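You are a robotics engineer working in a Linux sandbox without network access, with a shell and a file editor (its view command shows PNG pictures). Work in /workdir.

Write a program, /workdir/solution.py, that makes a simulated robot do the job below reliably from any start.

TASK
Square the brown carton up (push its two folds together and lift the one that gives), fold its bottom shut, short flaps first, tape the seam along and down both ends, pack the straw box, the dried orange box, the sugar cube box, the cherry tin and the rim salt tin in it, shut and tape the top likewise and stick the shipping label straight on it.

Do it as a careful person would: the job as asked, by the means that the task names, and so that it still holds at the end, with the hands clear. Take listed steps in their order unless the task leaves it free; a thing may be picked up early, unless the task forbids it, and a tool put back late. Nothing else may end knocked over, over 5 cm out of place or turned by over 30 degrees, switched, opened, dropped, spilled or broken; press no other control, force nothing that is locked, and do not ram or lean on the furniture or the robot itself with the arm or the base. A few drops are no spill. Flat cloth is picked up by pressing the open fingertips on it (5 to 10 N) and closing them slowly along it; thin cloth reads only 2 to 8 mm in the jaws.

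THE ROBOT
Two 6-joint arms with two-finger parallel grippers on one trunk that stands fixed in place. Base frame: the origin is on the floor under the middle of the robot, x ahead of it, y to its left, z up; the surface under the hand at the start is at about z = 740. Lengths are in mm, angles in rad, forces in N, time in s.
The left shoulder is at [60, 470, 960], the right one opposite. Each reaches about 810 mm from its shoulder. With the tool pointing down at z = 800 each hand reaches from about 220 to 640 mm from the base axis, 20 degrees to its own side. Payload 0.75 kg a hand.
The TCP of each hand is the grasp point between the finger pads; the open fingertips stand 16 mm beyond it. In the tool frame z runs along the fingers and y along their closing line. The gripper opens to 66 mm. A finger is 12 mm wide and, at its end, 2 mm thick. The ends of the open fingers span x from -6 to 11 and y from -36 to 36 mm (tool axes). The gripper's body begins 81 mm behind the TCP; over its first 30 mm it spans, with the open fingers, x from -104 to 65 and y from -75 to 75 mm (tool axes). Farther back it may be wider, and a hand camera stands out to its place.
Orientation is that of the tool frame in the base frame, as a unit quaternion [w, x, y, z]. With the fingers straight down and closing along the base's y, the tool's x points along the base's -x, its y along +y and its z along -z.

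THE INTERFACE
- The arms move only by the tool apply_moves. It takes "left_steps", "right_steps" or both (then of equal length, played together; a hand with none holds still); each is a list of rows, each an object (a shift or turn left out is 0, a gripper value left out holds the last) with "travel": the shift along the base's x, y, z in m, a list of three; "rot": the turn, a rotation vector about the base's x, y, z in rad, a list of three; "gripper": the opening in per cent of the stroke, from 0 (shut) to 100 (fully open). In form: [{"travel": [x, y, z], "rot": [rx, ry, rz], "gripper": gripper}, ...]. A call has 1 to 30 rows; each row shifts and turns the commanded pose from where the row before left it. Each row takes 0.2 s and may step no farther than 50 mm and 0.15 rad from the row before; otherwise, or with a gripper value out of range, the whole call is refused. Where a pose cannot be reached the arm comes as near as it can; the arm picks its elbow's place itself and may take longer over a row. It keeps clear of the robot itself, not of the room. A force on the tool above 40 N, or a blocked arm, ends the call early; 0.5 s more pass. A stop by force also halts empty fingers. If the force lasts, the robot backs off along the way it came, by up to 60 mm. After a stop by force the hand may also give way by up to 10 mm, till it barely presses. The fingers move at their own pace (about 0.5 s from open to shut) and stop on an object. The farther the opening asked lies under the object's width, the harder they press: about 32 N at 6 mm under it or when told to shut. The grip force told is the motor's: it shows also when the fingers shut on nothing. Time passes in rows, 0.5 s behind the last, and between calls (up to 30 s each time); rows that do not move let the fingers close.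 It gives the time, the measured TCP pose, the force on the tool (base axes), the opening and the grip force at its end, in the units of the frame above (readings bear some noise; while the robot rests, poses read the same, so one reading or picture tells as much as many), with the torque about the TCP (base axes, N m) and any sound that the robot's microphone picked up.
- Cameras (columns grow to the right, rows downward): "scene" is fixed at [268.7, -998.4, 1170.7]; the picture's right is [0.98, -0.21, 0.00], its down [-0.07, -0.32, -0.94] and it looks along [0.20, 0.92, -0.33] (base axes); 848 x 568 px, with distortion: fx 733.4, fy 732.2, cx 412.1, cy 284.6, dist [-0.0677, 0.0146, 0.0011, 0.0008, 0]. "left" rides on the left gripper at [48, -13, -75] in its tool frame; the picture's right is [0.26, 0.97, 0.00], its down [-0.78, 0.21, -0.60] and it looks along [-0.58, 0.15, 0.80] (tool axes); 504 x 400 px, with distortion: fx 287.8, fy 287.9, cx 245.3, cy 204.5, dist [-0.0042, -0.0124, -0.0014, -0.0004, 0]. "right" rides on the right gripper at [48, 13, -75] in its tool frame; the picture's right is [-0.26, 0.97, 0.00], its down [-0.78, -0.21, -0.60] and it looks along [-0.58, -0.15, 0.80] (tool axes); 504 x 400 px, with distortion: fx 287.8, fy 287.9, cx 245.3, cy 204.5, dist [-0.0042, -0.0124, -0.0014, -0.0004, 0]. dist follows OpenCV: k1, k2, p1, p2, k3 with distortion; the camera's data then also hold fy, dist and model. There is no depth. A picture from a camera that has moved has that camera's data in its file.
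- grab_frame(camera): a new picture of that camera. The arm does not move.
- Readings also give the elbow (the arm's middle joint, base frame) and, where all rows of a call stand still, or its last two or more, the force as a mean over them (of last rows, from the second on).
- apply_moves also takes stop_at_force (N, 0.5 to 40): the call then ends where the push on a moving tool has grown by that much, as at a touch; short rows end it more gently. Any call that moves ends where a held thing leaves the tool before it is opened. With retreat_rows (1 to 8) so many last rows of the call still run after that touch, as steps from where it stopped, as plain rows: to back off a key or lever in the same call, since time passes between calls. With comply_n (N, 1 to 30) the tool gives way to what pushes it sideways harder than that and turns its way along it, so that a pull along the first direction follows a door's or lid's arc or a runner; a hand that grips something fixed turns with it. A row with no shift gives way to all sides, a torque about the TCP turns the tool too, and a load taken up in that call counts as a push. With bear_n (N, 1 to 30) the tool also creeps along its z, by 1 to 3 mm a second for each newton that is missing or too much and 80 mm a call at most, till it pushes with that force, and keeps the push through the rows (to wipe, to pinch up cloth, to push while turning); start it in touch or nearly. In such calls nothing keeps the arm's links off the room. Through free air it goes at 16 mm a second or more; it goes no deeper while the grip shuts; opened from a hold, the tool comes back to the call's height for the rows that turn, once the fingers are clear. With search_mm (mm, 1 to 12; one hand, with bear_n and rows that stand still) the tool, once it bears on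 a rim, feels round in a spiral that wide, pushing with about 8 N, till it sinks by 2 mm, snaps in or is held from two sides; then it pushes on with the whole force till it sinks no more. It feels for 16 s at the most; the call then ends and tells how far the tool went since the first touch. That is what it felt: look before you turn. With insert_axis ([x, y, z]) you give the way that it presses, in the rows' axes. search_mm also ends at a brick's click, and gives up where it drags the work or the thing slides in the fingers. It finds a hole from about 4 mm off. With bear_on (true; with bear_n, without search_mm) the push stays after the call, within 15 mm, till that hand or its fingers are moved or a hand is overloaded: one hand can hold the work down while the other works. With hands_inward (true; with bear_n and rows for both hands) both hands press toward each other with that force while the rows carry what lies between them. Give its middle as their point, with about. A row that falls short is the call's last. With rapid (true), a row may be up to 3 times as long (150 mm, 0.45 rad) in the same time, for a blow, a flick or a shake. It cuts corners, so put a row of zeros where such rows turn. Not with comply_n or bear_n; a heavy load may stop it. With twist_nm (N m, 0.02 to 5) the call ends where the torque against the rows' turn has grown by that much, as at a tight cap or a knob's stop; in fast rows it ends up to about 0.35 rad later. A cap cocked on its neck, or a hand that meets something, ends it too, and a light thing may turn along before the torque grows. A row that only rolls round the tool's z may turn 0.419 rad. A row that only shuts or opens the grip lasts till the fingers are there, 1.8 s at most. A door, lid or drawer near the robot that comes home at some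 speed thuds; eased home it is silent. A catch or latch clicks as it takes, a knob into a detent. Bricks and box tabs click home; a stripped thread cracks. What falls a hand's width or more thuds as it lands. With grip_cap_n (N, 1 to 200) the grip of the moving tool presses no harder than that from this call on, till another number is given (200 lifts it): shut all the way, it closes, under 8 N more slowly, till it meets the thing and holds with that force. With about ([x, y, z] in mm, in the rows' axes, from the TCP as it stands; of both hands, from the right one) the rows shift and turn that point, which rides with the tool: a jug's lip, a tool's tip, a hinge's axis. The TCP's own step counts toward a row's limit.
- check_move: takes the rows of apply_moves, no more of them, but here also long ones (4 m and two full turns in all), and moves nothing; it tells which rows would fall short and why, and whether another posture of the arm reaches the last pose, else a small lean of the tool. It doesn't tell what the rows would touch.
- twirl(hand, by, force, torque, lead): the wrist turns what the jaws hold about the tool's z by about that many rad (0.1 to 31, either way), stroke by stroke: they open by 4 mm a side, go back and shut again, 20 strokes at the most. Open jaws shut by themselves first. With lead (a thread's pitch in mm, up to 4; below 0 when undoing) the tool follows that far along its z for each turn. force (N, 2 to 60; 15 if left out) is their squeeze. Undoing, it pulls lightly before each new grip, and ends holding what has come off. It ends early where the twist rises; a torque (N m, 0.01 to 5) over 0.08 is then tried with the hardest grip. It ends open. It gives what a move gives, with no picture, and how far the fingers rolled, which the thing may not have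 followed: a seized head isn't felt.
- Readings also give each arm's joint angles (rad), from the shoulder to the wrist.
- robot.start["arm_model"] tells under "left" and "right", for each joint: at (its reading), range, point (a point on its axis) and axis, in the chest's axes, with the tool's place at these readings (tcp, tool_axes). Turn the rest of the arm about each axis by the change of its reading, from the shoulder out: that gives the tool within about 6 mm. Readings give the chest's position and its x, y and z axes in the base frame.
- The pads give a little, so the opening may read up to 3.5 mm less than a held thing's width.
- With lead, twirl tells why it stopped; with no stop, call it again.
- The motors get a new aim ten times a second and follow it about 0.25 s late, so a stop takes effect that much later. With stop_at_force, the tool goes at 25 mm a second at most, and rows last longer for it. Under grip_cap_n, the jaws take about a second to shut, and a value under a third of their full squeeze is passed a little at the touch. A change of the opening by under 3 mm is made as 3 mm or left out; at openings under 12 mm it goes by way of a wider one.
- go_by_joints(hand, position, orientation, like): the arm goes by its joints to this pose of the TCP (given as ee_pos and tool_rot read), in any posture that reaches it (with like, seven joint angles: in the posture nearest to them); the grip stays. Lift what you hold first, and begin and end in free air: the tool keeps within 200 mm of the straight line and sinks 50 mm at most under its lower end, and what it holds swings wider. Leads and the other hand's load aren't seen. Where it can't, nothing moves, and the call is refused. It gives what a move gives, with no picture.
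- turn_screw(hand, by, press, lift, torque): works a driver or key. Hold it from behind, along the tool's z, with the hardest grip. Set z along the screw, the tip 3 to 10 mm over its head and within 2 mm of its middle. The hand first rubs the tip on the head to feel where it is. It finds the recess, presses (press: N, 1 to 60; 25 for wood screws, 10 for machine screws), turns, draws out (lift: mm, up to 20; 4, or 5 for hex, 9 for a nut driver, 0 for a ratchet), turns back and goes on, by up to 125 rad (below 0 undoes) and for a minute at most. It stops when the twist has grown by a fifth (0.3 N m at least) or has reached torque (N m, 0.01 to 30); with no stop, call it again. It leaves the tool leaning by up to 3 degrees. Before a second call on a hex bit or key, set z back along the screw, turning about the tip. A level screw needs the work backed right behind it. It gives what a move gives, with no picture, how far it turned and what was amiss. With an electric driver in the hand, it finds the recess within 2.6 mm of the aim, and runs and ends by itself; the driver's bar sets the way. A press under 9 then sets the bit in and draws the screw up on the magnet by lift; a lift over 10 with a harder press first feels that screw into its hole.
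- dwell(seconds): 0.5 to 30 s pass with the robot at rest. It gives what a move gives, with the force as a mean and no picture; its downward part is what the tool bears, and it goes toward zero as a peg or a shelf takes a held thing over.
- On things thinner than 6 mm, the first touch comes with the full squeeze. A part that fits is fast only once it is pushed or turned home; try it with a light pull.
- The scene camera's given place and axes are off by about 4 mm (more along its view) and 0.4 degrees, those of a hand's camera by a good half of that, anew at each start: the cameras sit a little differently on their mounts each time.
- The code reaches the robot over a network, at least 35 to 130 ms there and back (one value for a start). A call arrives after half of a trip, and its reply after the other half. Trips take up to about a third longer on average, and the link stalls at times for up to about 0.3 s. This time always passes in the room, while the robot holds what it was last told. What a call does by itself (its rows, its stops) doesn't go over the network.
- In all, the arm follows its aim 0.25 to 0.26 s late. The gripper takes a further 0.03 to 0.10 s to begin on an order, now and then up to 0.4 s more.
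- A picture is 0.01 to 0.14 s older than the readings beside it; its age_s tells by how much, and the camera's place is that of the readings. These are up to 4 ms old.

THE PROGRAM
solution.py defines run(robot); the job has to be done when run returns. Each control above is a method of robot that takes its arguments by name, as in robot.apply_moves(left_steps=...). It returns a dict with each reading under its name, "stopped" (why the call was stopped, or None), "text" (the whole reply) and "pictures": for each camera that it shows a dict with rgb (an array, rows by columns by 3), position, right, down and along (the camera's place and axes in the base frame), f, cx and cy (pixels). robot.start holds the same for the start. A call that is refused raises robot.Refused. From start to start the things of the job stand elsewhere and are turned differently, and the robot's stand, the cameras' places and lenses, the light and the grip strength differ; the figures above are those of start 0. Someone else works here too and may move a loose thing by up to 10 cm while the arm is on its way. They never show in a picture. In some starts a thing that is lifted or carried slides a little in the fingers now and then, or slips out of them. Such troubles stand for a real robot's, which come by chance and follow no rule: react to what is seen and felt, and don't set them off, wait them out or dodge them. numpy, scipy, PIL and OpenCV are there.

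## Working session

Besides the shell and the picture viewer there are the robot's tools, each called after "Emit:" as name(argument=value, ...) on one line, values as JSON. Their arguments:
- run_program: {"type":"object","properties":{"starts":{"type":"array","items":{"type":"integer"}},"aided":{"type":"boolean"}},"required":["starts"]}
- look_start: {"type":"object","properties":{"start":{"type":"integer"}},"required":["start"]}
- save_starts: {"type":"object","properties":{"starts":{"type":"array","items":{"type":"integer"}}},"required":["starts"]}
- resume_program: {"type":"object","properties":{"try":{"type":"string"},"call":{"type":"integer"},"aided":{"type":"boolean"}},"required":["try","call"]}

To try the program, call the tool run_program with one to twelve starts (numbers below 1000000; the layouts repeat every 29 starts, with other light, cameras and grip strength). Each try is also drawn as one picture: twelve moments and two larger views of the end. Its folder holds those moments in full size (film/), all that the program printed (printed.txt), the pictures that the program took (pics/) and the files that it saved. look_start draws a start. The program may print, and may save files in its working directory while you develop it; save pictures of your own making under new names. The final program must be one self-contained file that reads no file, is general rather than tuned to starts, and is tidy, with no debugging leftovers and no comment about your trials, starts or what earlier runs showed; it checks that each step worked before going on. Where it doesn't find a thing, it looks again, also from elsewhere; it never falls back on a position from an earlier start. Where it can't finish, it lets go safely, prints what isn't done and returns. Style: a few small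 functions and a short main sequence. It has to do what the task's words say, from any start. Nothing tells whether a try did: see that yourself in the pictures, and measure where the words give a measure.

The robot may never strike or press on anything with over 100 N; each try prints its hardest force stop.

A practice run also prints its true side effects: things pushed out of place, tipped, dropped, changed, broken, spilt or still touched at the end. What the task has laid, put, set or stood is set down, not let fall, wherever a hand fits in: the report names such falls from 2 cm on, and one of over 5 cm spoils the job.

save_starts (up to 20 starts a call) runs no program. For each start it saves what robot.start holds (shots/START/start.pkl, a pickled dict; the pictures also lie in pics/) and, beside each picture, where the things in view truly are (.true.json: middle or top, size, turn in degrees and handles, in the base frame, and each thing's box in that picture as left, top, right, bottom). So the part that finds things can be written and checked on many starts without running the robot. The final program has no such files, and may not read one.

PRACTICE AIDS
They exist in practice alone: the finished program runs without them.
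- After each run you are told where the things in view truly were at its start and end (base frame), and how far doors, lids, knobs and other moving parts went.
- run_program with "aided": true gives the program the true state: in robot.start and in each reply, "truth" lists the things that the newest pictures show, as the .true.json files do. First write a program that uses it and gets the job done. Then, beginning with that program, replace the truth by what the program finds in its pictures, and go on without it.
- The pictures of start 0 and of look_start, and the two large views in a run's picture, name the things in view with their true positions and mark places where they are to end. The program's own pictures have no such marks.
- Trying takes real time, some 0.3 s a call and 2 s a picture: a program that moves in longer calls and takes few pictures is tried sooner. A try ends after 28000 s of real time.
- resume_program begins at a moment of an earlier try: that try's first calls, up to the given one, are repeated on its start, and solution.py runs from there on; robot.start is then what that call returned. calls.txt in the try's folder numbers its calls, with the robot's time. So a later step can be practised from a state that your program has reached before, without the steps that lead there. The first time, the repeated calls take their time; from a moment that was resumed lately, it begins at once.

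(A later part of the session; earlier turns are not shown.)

View /workdir/runs/104_start93/film.png

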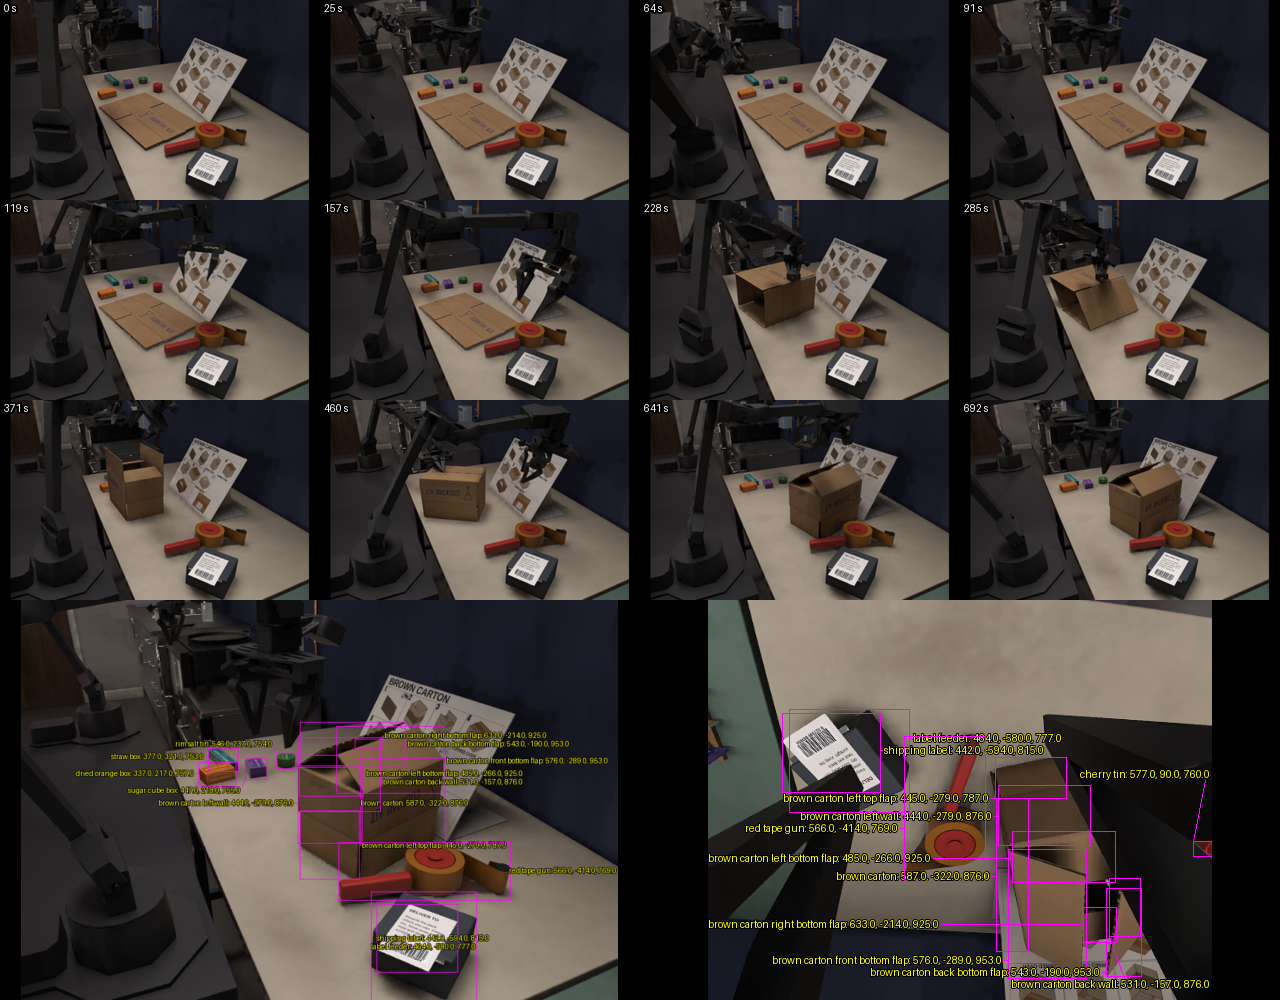

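```bash
cd /workdir && wc -l core.py see.py steps.py job.py && cat steps.py
```

```text
  698 core.py
  293 see.py
  616 steps.py
  457 job.py
 2064 total
from see import *
from contextlib import suppress
from itertools import product


# ---------------------------------------------------------------- squaring the carton and standing it up

def pusher(contact, push, lean, up=Z):
    """The fingers side by side, their tips at contact, leaning from -up towards push."""
    axes = axes_from(push * sin(lean) - up * cos(lean), x=push * cos(lean) + up * sin(lean))
    return pose(contact, axes) @ pose((-np.interp(lean, (80, 100), (8.6, -1.2)), 0, -16))


def at_left_fold(arm, fold, square, press, lift=0, lean=24):
    """The shut fingers against the left fold, or so much higher on the wall."""
    contact = apply(fold, (0, -press, lift + np.interp(square, (10, 25, 45), (4, 6, 9))))
    push = min(bearing(-fold[:3, 1]), bearing(contact - arm.shoulder) - 30)
    return pusher(contact, level(push), lean + np.interp(square, (60, 85), (0, 5)))


def at_right_fold(fold, square, press, hover=10, deepest=40):
    """One fingertip behind the right fold, the other finger over the carton."""
    tilt = np.interp(square, (15, 45, 85, 120), (20, 30, 30, 22))
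    below = min(STROKE * sin(tilt) - BOARD - hover, np.interp(square, (6, 60), (0.5, 40)), deepest)
    corner = vec(0, -LENGTH - WIDTH * cos(square) - BOARD * sin(square), BOARD + WIDTH * sin(square))
    tip = corner + vec(0, press + below * min(cos(square) / sin(square), 0.25), -below)
    swivel, pitch = np.interp(square, (45, 85), (-45, -35)), np.interp(square, (45, 85, 120), (10, 5, -20))
    axes = turn(Z, swivel) @ turn(X, tilt) @ turn(Y, pitch) @ turn(X, 180)
    return fold @ pose(tip, axes) @ pose((1.2, -STROKE / 2, -16))


def on_top(contact, push, lean):
    """The fingertips side by side on a level face, leaning towards push."""
    return pose(contact, axes_from(push * sin(lean) - Z * cos(lean), x=-push)) @ pose((-8.6, 0, -16))


def both(rig, pairs, **options):
    return rig.move(dict(zip(rig.arms, zip(*pairs))), **options)


def lying(square):
    """The carton's middle, from its left fold on the table."""
    return pose((0, -LENGTH / 2 - WIDTH / 2 * cos(square), BOARD + WIDTH / 2 * sin(square)), LYING)


def fold_way(rig, fold, first):
    """Where the left fold is to be at each angle: it slides just so far that both hands reach."""
    def slid(square, by):
        return fold @ pose(-Y * by * np.interp(cos(square), (cos(85), cos(np.clip(first, 35, 80))), (1, 0)))

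    slide = min(range(0, 171, 10), key=lambda by: max(stretch(rig.left, at_left_fold(rig.left, slid(85, by), 85, 0)),
                                                      stretch(rig.right, at_right_fold(slid(85, by), 135, 0)), 572))
    return lambda square: slid(square, slide)


def feel_down(rig, arm, tool, force=7):
    """Come down in small steps till the tool presses on something. Returns how far above the given pose its goal then is."""
    rig.go(arm, shifted(tool, Z * 6), speed=30)
    free = rig.force(arm)[2]
    for height in np.arange(4, -12, -1.7):
        rig.go(arm, shifted(tool, Z * height))
        if rig.force(arm)[2] > free + force:
            break
    return height


def reach_folds(rig, fold, first, room):
    """Bring the hands beside the folds. The right one comes from over the carton, and edges the gun aside if it lacks room."""
    left, right = rig.arms
    way = [(at_left_fold(left, fold, first, -gap, lift), shifted(at_right_fold(fold, first, press if first < 20 else -12), Z * up))
           for gap, lift, press, up in ((10, 26, 20, 18), (4, 16, min(room, 6) - 22, 12), (0, 12, -12, 2))]
    above(rig, dict(zip(rig.arms, way[0])), 120, {left: 0, right: STROKE})
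    both(rig, way[:1])
    both(rig, way[1:], speed=40)
    rig.settle(left, right, within=1.5)


def break_open(rig, fold, attempt):
    """Push the flat carton's folds together, lift the right one till the creases have given, and let it sink back.

    It gives only to a push in line with its creases, so the left fingertips stand on the table.
    The right fingertip lodges in the fold's notch, and comes free only when the carton rests."""
    left, right = rig.arms
    across, force, higher_by = fold(0)[:3, 1], min(18 + 1.5 * attempt, 22), (0, 1.5, -1.5)[attempt % 3]

    def hands(square, press=0, lift=0):
        return (at_left_fold(left, fold(square), square, press, table + lift + np.interp(square, (10, 25), (0, 3))),
                shifted(at_right_fold(fold(square), square, press, deepest=12), Z * higher_by))

    def squeeze(force):
        return {left: -across * 0.9 * force, right: across * force}

    table = feel_down(rig, left, at_left_fold(left, fold(0), 2, 0))
    both(rig, [hands(2)], speed=40); rig.angles(f'down {table}')
    rig.bear(squeeze(force), 5)
    both(rig, map(hands, (6, 10)), speed=25)
    both(rig, map(hands, (15, 20, 25)), speed=50, loads=squeeze(0.7 * force)); rig.angles('25')
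    both(rig, map(hands, (30, 35)), speed=70, loads=squeeze(10)); rig.angles('35'); rig.show(); print('apart', across @ (left.tool - left.goal - right.tool + right.goal)[:3, 3])
    if abs(across @ (left.tool - left.goal - right.tool + right.goal)[:3, 3]) > 11.5:
        both(rig, [hands(square, lift=6) for square in (25, 10, 4)], speed=70, loads=squeeze(0))
        raise Failed("the carton's folds did not give")
    both(rig, [hands(40, 2), hands(45, 3)], speed=70, loads=squeeze(0))
    both(rig, [hands(square, 3) for square in range(50, 86, 5)], speed=70); rig.angles('85'); rig.show('', right)
    rig.call("dwell", seconds=2)
    rig.go(right, *(at_right_fold(fold(85), square, -2, deepest=9) for square in range(80, 39, -5)), speed=70); rig.angles('back')
    both(rig, [(at_left_fold(left, fold(85), 45, -8, 6), at_right_fold(fold(85), 42, -12, 40))], speed=50)


def overbend(rig, fold, first):
    """Push the half open carton so far past square that it springs back to it."""
    left, right = rig.arms
    end = fold(85)
    both(rig, [(at_left_fold(left, fold(a), a, 3 * (a > first)), at_right_fold(fold(a), a, 3 * (a > first)))
               for a in np.linspace(first, 85, 9)], speed=70); rig.angles('85'); rig.show('', right)
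    rig.go(right, at_right_fold(end, 85, 2, -7), speed=40)
    rig.go(left, at_left_fold(left, end, 85, -7, 4), at_left_fold(left, end, 85, 0, 45, 44), speed=60)
    both(rig, [(at_left_fold(left, end, a, 50 * cos(a) - 2, 45, 44), at_right_fold(end, a, 3, -7))
               for a in range(90, 106, 5)], speed=50); rig.angles('105')
    rig.go(left, shifted(left.goal, end[:3, 1] * 130 + Z * 100))
    rig.go(right, *(at_right_fold(end, a, 0, -7) for a in range(110, 136, 5)), speed=70); rig.angles('135'); rig.show('', right)
    rig.call("dwell", seconds=11)
    rig.go(right, *(at_right_fold(end, a, -2, -3) for a in range(130, 89, -5)), speed=70)
    rig.go(right, at_right_fold(end, 90, -10, 60), speed=40)


def open_further(rig, carton, first, attempt, gun):
    """Take the carton from flat to half open, or from there to square. Returns where it should then be."""
    left, right = rig.arms

    def room(fold):
        return clearance(hand_at(at_right_fold(fold(0), first, -12), STROKE), gun.solids())

    def merit(fold):
        return min(0.2, (room(fold) + 5) / 75, ease(right, [at_right_fold(fold(a), a, 0) for a in (first, 45, 85, 135)]),
                   ease(left, [at_left_fold(left, fold(a), a, 0) for a in (first, 45, 85)]))

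    fold = carton @ inverse(lying(first))
    ways = {along: fold_way(rig, fold @ pose((along, 5, TABLE - fold[2, 3])), first) for along in (0, -15, 15, -30)}
    along, fold = max(ways.items(), key=lambda way: merit(way[1]))
    reach_folds(rig, fold(0), first, room(fold))
    if first < 20:
        break_open(rig, fold, attempt)
    else:
        overbend(rig, fold, first)
    above(rig, {arm: arm.goal for arm in rig.arms}, 60)
    return fold(85) @ pose(-X * along) @ lying(42 if first < 20 else 90)


def on_wall(carton, normal, up, lean, gap=0, at=(0, 0, 0)):
    """The open fingertips on the wall with this outward normal, the hand leaning towards up (carton's axes)."""
    reach = abs(normal @ vec(LENGTH, WIDTH, 0)) / 2 + BOARD + gap
    return carton @ pusher(normal * reach + at, -normal, lean, up)


def roll_over(rig, hands, path, inward):
    """Press the carton between both hands, which hold only when nearly level, and take it through the air along the path.

    The right hand's open fingertips roll it, and the left one's shut tips are the pivot."""
    start, end, raised = path[0], path[-1], [shifted(at, Z * (TABLE + 180 - at[2, 3])) for at in path]

    def squeeze(at, force):
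        return {arm: at[:3, :3] @ inward * arm.side * force for arm in rig.arms}

    above(rig, dict(zip(rig.arms, hands(start, 22))), 150, {rig.left: 0, rig.right: STROKE}); rig.angles('above')
    both(rig, [hands(start, 22), hands(start, 10)])
    rig.settle(*rig.arms); rig.angles('near')
    both(rig, [hands(start)], speed=30)
    rig.bear(squeeze(start, 13)); rig.angles('grip')
    both(rig, [hands(raised[0])], speed=80); rig.angles('lifted'); rig.show()
    for half in np.array_split(raised[1:], 2):
        both(rig, map(hands, half), loads=squeeze(half[-1], 13)); rig.angles('turned')
    both(rig, [hands(shifted(end, -Z * 2))], speed=50); rig.angles('down'); rig.show()
    rig.bear(squeeze(end, 0))
    both(rig, [hands(end, 25), hands(shifted(end, Z * 170), 40)]); rig.angles('free')


def pivot(point):
    return pusher(point, level(-90), 105, -Z)


def nudge(rig, carton, by):
    """Push the lying carton so far to the left."""
    start, end = (on_wall(carton, -X, Y, 45, gap) for gap in (20, -by))
    above(rig, {rig.right: start}, 150, {rig.right: STROKE})
    rig.go(rig.right, start)
    rig.go(rig.right, end, shifted(end, carton[:3, 0] * -20), speed=50)
    lift(rig, rig.right, 150)


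def at_ends(carton, gap=0):
    """Both hands high up on the lying carton's short walls."""
    at = vec(0, 51, -10)
    return pivot(apply(carton, at + X * (LENGTH / 2 + BOARD + gap))), on_wall(carton, -X, unit(Y - Z), 77, gap, at)


def stood(carton):
    """The pose of the carton that stands on its top flaps, in its own axes."""
    return carton @ pose(axes=turn(Z, -90) @ LYING @ turn(X, 90))


def stand_up(rig, start, end):
    last = stood(end) @ pose(axes=turn(X, -90))
    path = [between(start, last, share) @ pose(axes=turn(X, 90 * share)) for share in np.linspace(0, 1, 11)]
    roll_over(rig, at_ends, path, -X)


def at_sides(grip, gap=0):
    """Both hands on the long walls, round an axis through grip."""
    slant = turn(Y, -30)
    return (pivot(apply(grip, -Y * (WIDTH / 2 + BOARD + gap) - slant[:, 0] * 20)),
            on_wall(grip, Y, slant[:, 2], 90 - 13 * grip[2, :3] @ slant[:, 2], gap))


def end_over_end(start, end):
    first, last = start @ pose(-Z * 26), end @ pose(Z * 26)
    return [between(first, last, share) @ pose(axes=turn(Y, 180 * share)) for share in np.linspace(0, 1, 13)]


def standing(x, y, heading, height):
    """The carton's middle, x towards its left end and z up."""
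    return on_table(x, y, heading + 90, height)


ON_FLAPS, ON_BOTTOM = HINGE_HEIGHTS[0] + FLAP, HINGE_HEIGHTS[0] + BOARD / 2


def above(rig, tools, height=120, grips=None):
    rig.swing({arm: arm.solve(higher(arm, tool, height)) for arm, tool in tools.items()}, grips)


def hinge_of(carton, normal):
    """The middle of the upper hinge of the wall with this outward normal (carton's axes)."""
    return apply(carton, normal * (abs(normal @ vec(LENGTH, WIDTH, 0)) + BOARD) / 2 + Z * HINGE_HEIGHTS[int(abs(normal[0]))])


def on_flap(carton, normal, angle, axes, gap=0):
    """The shut fingertips on the outer face of a short flap that is folded in by this angle."""
    outward = carton[:3, :3] @ normal
    face = outward * cos(angle) + Z * sin(angle)
    contact = hinge_of(carton, normal) + (Z * cos(angle) - outward * sin(angle)) * 62 + face * (BOARD / 2 + gap)
    return pose(contact, axes) @ pose((-3.7 + 4.9 * np.clip(4 * face @ axes[:, 0], -1, 1), 0, -16))


def folding(arm, carton):
    """The poses by which a hand folds in its short flap."""
    normal = X * arm.side
    inward = carton[:3, :3] @ -normal

    def way(lean, roll):
        axes = axes_from(inward * sin(lean) - Z * cos(lean), x=inward * roll)
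        start = on_flap(carton, normal, 0, axes, 22)
        return [shifted(start, Z * 50), start] + [on_flap(carton, normal, a, axes) for a in np.linspace(0, 130, 15)]

    return easiest(arm, [way(lean, roll) for lean in (20, 10) for roll in (1, -1)], 0.2)


def fold_short_flaps(rig, carton):
    """Both at once, so that the carton doesn't slide, and so far in that they stay nearly shut."""
    ways = {arm: folding(arm, carton) for arm in rig.arms}
    above(rig, {arm: way[0] for arm, way in ways.items()}, 0, {arm: 0 for arm in rig.arms}); rig.angles('above')
    rig.move({arm: way[1:2] for arm, way in ways.items()})
    rig.settle(*rig.arms); rig.angles('near')
    rig.move({arm: way[2:] for arm, way in ways.items()}, speed=70); rig.angles('fold')
    rig.call("dwell", seconds=8)
    rig.move({arm: [way[-4], way[-6], higher(arm, way[-6], 130)] for arm, way in ways.items()}); rig.angles('off')


def wedge(arm, carton):
    """The poses by which the open fingers go between the short flaps, and so hold both down."""
    along, across = carton[:3, 0], carton[:3, 1]

    def way(lean):
        axes = axes_from(-across * sin(20) - along * sin(lean) - Z * cos(20) * cos(lean), x=across)
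        tips = carton[:3, 3] - across * 17 - along * 0.6 * lean + Z * (HINGE_HEIGHTS[1] - 19 - 0.2 * lean)
        tool = pose(tips, axes) @ pose((-3.7, 0, -16))
        return [higher(arm, tool @ pose(-Z * 60), 60), shifted(tool, Z * 50), tool]

    return easiest(arm, [way(lean) for lean in (0, 15, 28)])


def dragging(arm, carton, along):
    """The poses by which level fingers, lying on a long flap's edge, draw it shut in steps of 5 degrees."""
    inward = carton[:3, 1] * arm.side

    def way(askew):
        def on_edge(angle):
            edge = hinge_of(carton, Y * -arm.side) + carton[:3, 0] * along + (Z * cos(angle) + inward * sin(angle)) * FLAP
            axes = pusher(edge, turn(Z, askew) @ inward, np.interp(angle, (10, 45, 90), (82, 73, 63)))[:3, :3]
            return pose(edge + Z * BOARD / 2 * sin(angle), axes) @ pose((8, 0, 8))

        shutting = [on_edge(angle) for angle in range(0, 91, 5)]
        return [shifted(shutting[0], Z * 50), shifted(shutting[0], Z * 12), *shutting]

    return easiest(arm, [way(askew) for askew in (20, 35, 50)])


def fold_long_flaps(rig, carton, flaps):
    """Shut one over the short flaps, then the other. The left hand stays on the seam."""
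    left, right = rig.arms
    hold, first, second = wedge(right, carton), dragging(left, carton, 90), dragging(right, carton, -40)
    if any(flaps[::2]):
        hold = [hold[0], *[higher(right, hold[1], 70)] * 2]
    above(rig, {right: hold[0], left: first[0]}, 0, {right: STROKE, left: 0}); rig.angles('above')
    rig.move({right: hold[1:2], left: first[1:2]})
    rig.settle(left, right)
    rig.go(right, hold[2], speed=60); rig.angles('wedged')
    press(rig, left, first[2], 9)
    rig.go(left, *first[3:10], speed=50); rig.angles('drag')
    rig.go(right, hold[1], hold[0])
    rig.go(left, *first[10:], speed=50); rig.angles('first shut')
    helping = pose(apply(carton, (-30, -18, ON_BOTTOM)), hold[2][:3, :3]) @ pose((-8.6, 0, -16))
    rig.go(right, shifted(helping, Z * 12), grip=20)
    press(rig, right, helping, 7); rig.angles('helping')
    aside = shifted(first[-1], carton[:3, 1] * -42)
    lift(rig, left)
    rig.go(left, shifted(aside, Z * 14))
    press(rig, left, aside, 7); rig.angles('aside')
    lift(rig, right, 130)
    above(rig, {right: second[0]}, 0, {right: 0})
    rig.go(right, second[1])
    press(rig, right, second[2], 9)
    rig.go(right, *second[3:10], speed=50); rig.angles('drag')
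    rig.go(right, *second[10:], speed=50); rig.angles('second shut')
    lift(rig, left); rig.angles('left off')
    rig.go(left, shifted(holding_seam(carton, 50), Z * 14))
    press(rig, left, holding_seam(carton, 50), 12); rig.angles('clamped'); rig.show('',left)
    lift(rig, right, 120)
    rig.angles('off')


def holding_seam(carton, along):
    """The left hand lying low, its fingertips over the seam."""
    return pusher(apply(carton, (along, 15, ON_BOTTOM + 4)), turn(Z, 30) @ carton[:3, 1], 66)


def press(rig, arm, tool, force):
    """From just above, come down on something and push on it."""
    rig.settle(arm, within=2)
    rig.go(arm, tool, speed=25)
    rig.bear({arm: -Z * force}, 3)


def lift(rig, arm, height=14):
    rig.bear({arm: 0 * Z}, 2)
    rig.go(arm, higher(arm, arm.goal, min(height, 40)), higher(arm, arm.goal, height))


def swivel(rig, start, end):
    """Pinch a standing flap and slide the carton round by it."""
    def way(arm, along, lean, roll):
        axes = turn(Y, lean) @ turn(Z, roll) @ DOWN
        grip = inverse(start) @ pose(hinge_of(start, Y * -arm.side), start[:3, :3]) @ pose((along, 0, FLAP - 35), axes)
        held = [between(start, end, t) @ grip for t in np.linspace(0, 1, 7)]
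        return [shifted(held[0], Z * 70), *held, shifted(held[-1], Z * 70)]

    options = [(arm, easiest(arm, [way(arm, along, lean, roll) for lean in (0, 20, -20, 35, -35)
                                   for along in (0, 45, -45, 90, -90) for roll in (0, 180)])) for arm in rig.arms]
    arm, poses = max(options, key=lambda option: ease(*option))
    above(rig, {arm: poses[0]}, 0, {arm: 40})
    rig.go(arm, poses[1])
    rig.settle(arm)
    rig.grip(arm, 0); rig.angles(f'pinched {rig.width(arm)}')
    rig.go(arm, *poses[2:-1], speed=90)
    rig.settle(arm); rig.angles('swivelled')
    rig.grip(arm, 40)
    rig.go(arm, poses[-1]); rig.angles('let go')


# ---------------------------------------------------------------- the tape gun

ROLLER, NOSE, HANDLE = vec(142, -50, 0), vec(153, -50, -27), vec(-44, -17, -12)      # x to its nose, z up as it lies
HANG, GUN_WEIGHT = 40, 4


def gun_grip(pitch):
    """The hand on the gun's handle, leaning towards the handle's end."""
    return pose(HANDLE, turn(Y, -pitch) @ turn(X, 180)) @ pose(-Z * 10)


def tipping(arm, gun):
    """The gun is too heavy to be held level. So the hand lets it swivel on its nose, then draws it back and steeper."""
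    def way(askew, draw):
        lying = gun @ pose(HANDLE + Z * 29, turn(Z, askew)) @ pose(-HANDLE)
        swivelling = [lying @ pose(NOSE, turn(Y, a)) @ pose(-NOSE) @ gun_grip(12 + a) for a in np.linspace(0, HANG - 12, 5)]
        steeper = [lying @ pose(NOSE - X * draw * a, turn(Y, HANG - 12 + a)) @ pose(-NOSE) @ gun_grip(HANG) for a in (9, 18, 26)]
        return [shifted(swivelling[0], Z * 45), *swivelling, *steeper, higher(arm, steeper[-1], 60)]

    return easiest(arm, [way(askew, draw) for draw in (2.5, 4, 5.5) for askew in (0, 4, -4, 8, -8, 12, -12, 15, -15)], 0.12)


def turning_round(arm, tool):
    """The poses that take the gun, as it was picked up, high over the table and round until it hangs."""
    spin = np.sign(arm.solve(tool)[5])
    start = bearing(tool[:3, 1]) + 90
    return [higher(arm, tool, 45)] + [
        pose((400, -420, 1080), turn(Z, start + (57 + 180 * spin - start) * t) @ turn(Y, 52 + 38 * t) @ gun_grip(HANG)[:3, :3])
        for t in np.linspace(0.2, 1, 9)]


def take_gun(rig, gun):
    """Lift the gun off the table, and turn it till it hangs from the hand."""
    arm = rig.right
    way = tipping(arm, gun.pose)
    above(rig, {arm: way[0]}, 100, {arm: 46})
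    rig.go(arm, way[0])
    rig.settle(arm)
    rig.go(arm, way[1], speed=50)
    rig.settle(arm)
    rig.grip(arm, 0, grip_cap_n=13); rig.gun('gripped')
    if not has_gun(rig):
        raise Failed("the fingers missed the tape gun's handle")
    rig.go(arm, *way[2:6], speed=60, loads={arm: Z * GUN_WEIGHT / 2})
    rig.grip(arm, 0, grip_cap_n=200); rig.gun('tight')
    rig.go(arm, *way[6:], speed=80, loads={arm: Z * GUN_WEIGHT}); rig.gun('lifted')
    rig.go(arm, *turning_round(arm, way[-1])); rig.gun('hanging')


def has_gun(rig):
    return 15 < rig.width(rig.right) < 32


def put_gun_back(rig, place):
    """Take the gun high up from wherever the hand has it, and lay it down there."""
    arm = rig.right
    way = tipping(arm, place)
    high = turning_round(arm, way[-1])
    rig.go(arm, shifted(arm.goal, Z * max(0, high[-1][2, 3] - arm.goal[2, 3])), loads={arm: Z * GUN_WEIGHT})
    rig.swing({arm: arm.solve(high[-1], arm.q)}, speed=120)
    rig.go(arm, *high[::-1], way[-1]); rig.gun('back')
    rig.go(arm, *(shifted(tool, Z * 18) for tool in way[8:5:-1]), way[5], speed=80); rig.gun('nose down')
    rig.grip(arm, 0, grip_cap_n=13)
    rig.go(arm, *way[4:1:-1], shifted(way[1], Z * 2), speed=50, loads={arm: 0 * Z}); rig.gun('lying')
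    rig.grip(arm, 46, grip_cap_n=200)
    rig.go(arm, way[0], higher(arm, way[0], 100)); rig.gun('let go')


END = LENGTH / 2 + BOARD + 12      # the roller's middle when it is on an end wall
ENOUGH_RIPS = 1, 4, 2


def taping(carton, grip, along, down, lean):
    """The hand that has the roller so far along the seam and down from the top, and the handle leaning ahead."""
    axes = turn(Y, lean) @ np.column_stack([-Z, -X, Y])
    return carton @ pose((along, 0, ON_BOTTOM - down), axes) @ pose(-ROLLER) @ grip


def tape_seam(rig, carton, grip, rips):
    """Up the right end, along the seam and down the left end, where the blade cuts the tape.

    Tape is heard to rip off the roll as it sticks, and rips counts that for each of the three stretches."""
    left, right = rig.arms
    ahead = carton[:3, 0]

    def roll(stages, push=0 * Z, speed=50):
        way = [higher(right, taping(carton, grip, *stage), 0, 599) for stage in stages]
        lever = apply(way[-1] @ inverse(grip), ROLLER) - way[-1][:3, 3]
        rig.go(right, *way, speed=speed, loads={right: np.r_[push + Z * GUN_WEIGHT, np.cross(lever, push)]}); rig.tp(carton, stages[-1])

    def stuck(stretch):
        rips[stretch] += rig.heard.count("rip")
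        rig.heard = ""
        return rips[stretch] >= ENOUGH_RIPS[stretch]

    def on_end(side, last, *runs):
        """The roller would catch on the carton's edge, so it begins each run from outside."""
        for force, run in product((6.5, 9, 12), runs):
            roll([(side * (END + 12), *last)] * 2)
            roll([(side * (END + 12), *run[0])], speed=80)
            rig.settle(right)
            roll([(side * END, *run[0])] * 4, -ahead * side * force)
            roll([(side * END, *stage) for stage in run[1:] or run], -ahead * side * force)
            last = run[-1]
            if run is runs[-1] and stuck(1 + side):
                return
        raise Failed("the tape did not stick to the carton's end")

    hanging, clear, rig.heard = right.goal, min(55, carton[2, 3] + ON_BOTTOM - TABLE - 135), ""
    rig.bear({left: -Z * 12}, 2)
    rig.go(right, shifted(taping(carton, grip, -END - 25, clear, 14), carton[:3, 1] * 140))
    roll([(-END - 22, clear, 14), (-END - 16, 55, 11)], speed=120)
    on_end(-1, (55, 11), [(55, 11), (28, 11), (9, 15)])
    roll([(-END, -12, 22), (-END + 12, -18, 23), (-102, -15, 24)])
    with suppress(Failed):
        grip = gun_in_hand(rig); print('again', rig.dbg)
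    roll([(-102, -15, 24)])
    roll([(-102, -12, 24)] * 3, -Z * 7)
    roll([(-60, -12, 26)], -Z * 7)
    lift(rig, left)
    aside = shifted(holding_seam(carton, 20), carton[:3, 1] * -70)
    rig.go(left, shifted(aside, Z * 14))
    press(rig, left, aside, 12)
    roll([(0, -12, 32), (118, -12, 53)], -Z * 7, 60)
    roll([(END - 8, -19, 54), (END + 12, -12, 55)])
    if not stuck(1):
        raise Failed("too little tape stuck to the seam")
    on_end(1, (-12, 55), [(9, 55)], [(27, 55), (60, 55)])
    roll([(END + 10, 60, 46), (END + 22, 58, 40), (END + 20, -35, 38)], speed=100)
    rig.go(right, shifted(hanging, Z * (right.goal[2, 3] + 45 - hanging[2, 3])))
    print('rips', rips, 'snap' in rig.heard)


# ---------------------------------------------------------------- packing

FLOOR = -HINGE_HEIGHTS[1] + BOARD / 2


def item_grip(item, pitch, tilt=0):
    """The pads on the item's sides, the hand leaning towards its camera by pitch and sideways by tilt."""
    return pose(Z * (item.size[2] - 10), turn(X, tilt) @ turn(Y, pitch) @ turn(X, 180)) @ pose((-3.5, 0, -8))


def opening(item):
    return min(STROKE, item.size[1] + 20)


def lifting(arm, tool):
    """The poses by which the hand comes to a grasp, and lifts what it took higher than the carton."""
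    return [tool @ pose(-Z * 130), tool @ pose(-Z * 35), tool, *(higher(arm, tool, height) for height in (50, 130, 225))]


def yaws(item):
    return range(0, 360, 20) if item.round else (0, 180)


def swept(arm, item, way):
    """Points of the hand along its way, and of the forearm at the grasp."""
    wrist = apply(way[2], -Z * HAND)
    forearm = wrist - Z * 25 + np.outer((50, 100, 150), unit(arm.shoulder + Z * 100 - wrist))
    return np.vstack([hand_at(tool, opening(item)) for tool in way[:5]] + [forearm])


def stowing(arm, carton, item):
    """The poses that lower an item to its slot. The hand only just fits between the long flaps, so it tilts to a lane."""
    along, across, pitch = item.slot
    half, side = item.size[1] / 2, np.sign(across)
    tilt = np.degrees(np.arcsin(across / (item.size[2] - 5 + 100 * cos(pitch))))
    tool = carton @ pose((along, across - side * half, FLOOR + 2), turn(X, tilt)) @ pose(Y * side * half) @ item_grip(item, pitch)
    rail = tool @ pose(-Z * 92)
    entry = pose(rail[:3, 3] - carton[:3, 0] * 0.25 * along, carton[:3, :3] @ item_grip(item, max(pitch, 0))[:3, :3])
    inside = [shifted(between(entry, rail, share) @ pose(Z * 92), Z * height) for share, height in ((0, 105), (1, 40), (1, 0))]
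    return [higher(arm, inside[0], 120), higher(arm, inside[0], 50), *inside]


def upright_solid(carton):
    return pose((*carton[:2, 3], TABLE + 95), carton[:3, :3]), (LENGTH + 12, WIDTH + 12, 190)


# ---------------------------------------------------------------- the label

PINCH = vec(15 - LABEL[0] / 2, 0, 0)      # where the fingertips hold the label, from its middle
STIFF, LOOSE = 23, 76      # beyond them, so much of it stays straight and so much hangs
STEEP, DROOP = 52, 58      # the hand's pitch when it lays the label, and the label's


def label_grip(askew, pitch):
    """One finger under the label's edge and one over it, pointing along it and down."""
    return pose(PINCH, turn(Y, pitch) @ turn(Z, askew) @ np.column_stack([Y, Z, X])) @ pose((-3.7, 0, -16))


def label_spot(carton, along):
    """Where the label belongs: on one flap, along the seam."""
    return carton @ pose((along, 42, ON_BOTTOM))


def peeling(arm, label, askew, pitch):
    """The poses by which the hand comes to the label's free edge, and lifts it off the feeder."""
    tool = label @ pose(Z * 75) @ label_grip(askew, pitch)
    return [higher(arm, tool @ pose(-Z * 36), 130), tool @ pose(-Z * 36), tool, shifted(tool, Z * 80), higher(arm, tool, 170)]


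def laying(arm, spot, grip):
    """The poses that swing the hanging label down about its far edge, and draw the hand away."""
    arc = [spot @ pose((STIFF * (1 - cos(STEEP)) + LOOSE * (1 - cos(a)), 0, STIFF * sin(STEEP) + LOOSE * sin(a) + a / 12)) @ grip
           for a in np.linspace(DROOP + 4, 0, 8)]
    clear = shifted(arc[-1], -spot[:3, 0] * 30 + Z * 4)
    return [higher(arm, arc[0], 25), *arc, clear, higher(arm, clear, 40), higher(arm, clear, 130)]


def dabbing(spot, along, height=0):
    return on_top(apply(spot, (along, 0, height)), turn(Z, -20) @ -spot[:3, 0], 42)


def peel_label(rig, way):
    arm = rig.right
    above(rig, {arm: way[0]}, 0, {arm: 28})
    rig.go(arm, way[1])
    rig.settle(arm)
    rig.go(arm, way[2], speed=40)
    rig.settle(arm)
    rig.grip(arm, 0); rig.lab('pinched')
    rig.go(arm, *way[3:], speed=60); rig.lab('peeled')


def lay_label(rig, spot, grip):
    """Lay the label down, hold it with the left hand while the right one comes free, and press it on all along."""
    left, right = rig.arms
    way = laying(right, spot, grip)

    def dab(opening, *alongs):
        for along in alongs:
            lift(rig, left)
            rig.go(left, dabbing(spot, along, 14), grip=opening)
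            press(rig, left, dabbing(spot, along), 8); rig.lab('dabbed')

    above(rig, {left: dabbing(spot, 42)}, 130, {left: 44})
    rig.go(right, way[1])
    rig.settle(right)
    rig.go(right, *way[2:-3], speed=40); rig.lab('laid'); rig.show('', left)
    dab(44, 42, 20, 0)
    rig.go(right, right.goal @ pose(Y * 5), grip=13); rig.lab('opened')
    rig.go(right, *way[-3:-1], speed=30); rig.lab('drawn'); rig.show('', left)
    rig.go(right, way[-1])
    park(rig, right)
    dab(44, -24, -44)
    dab(6, -44, -15, 15, 44)
    lift(rig, left, 120)
```

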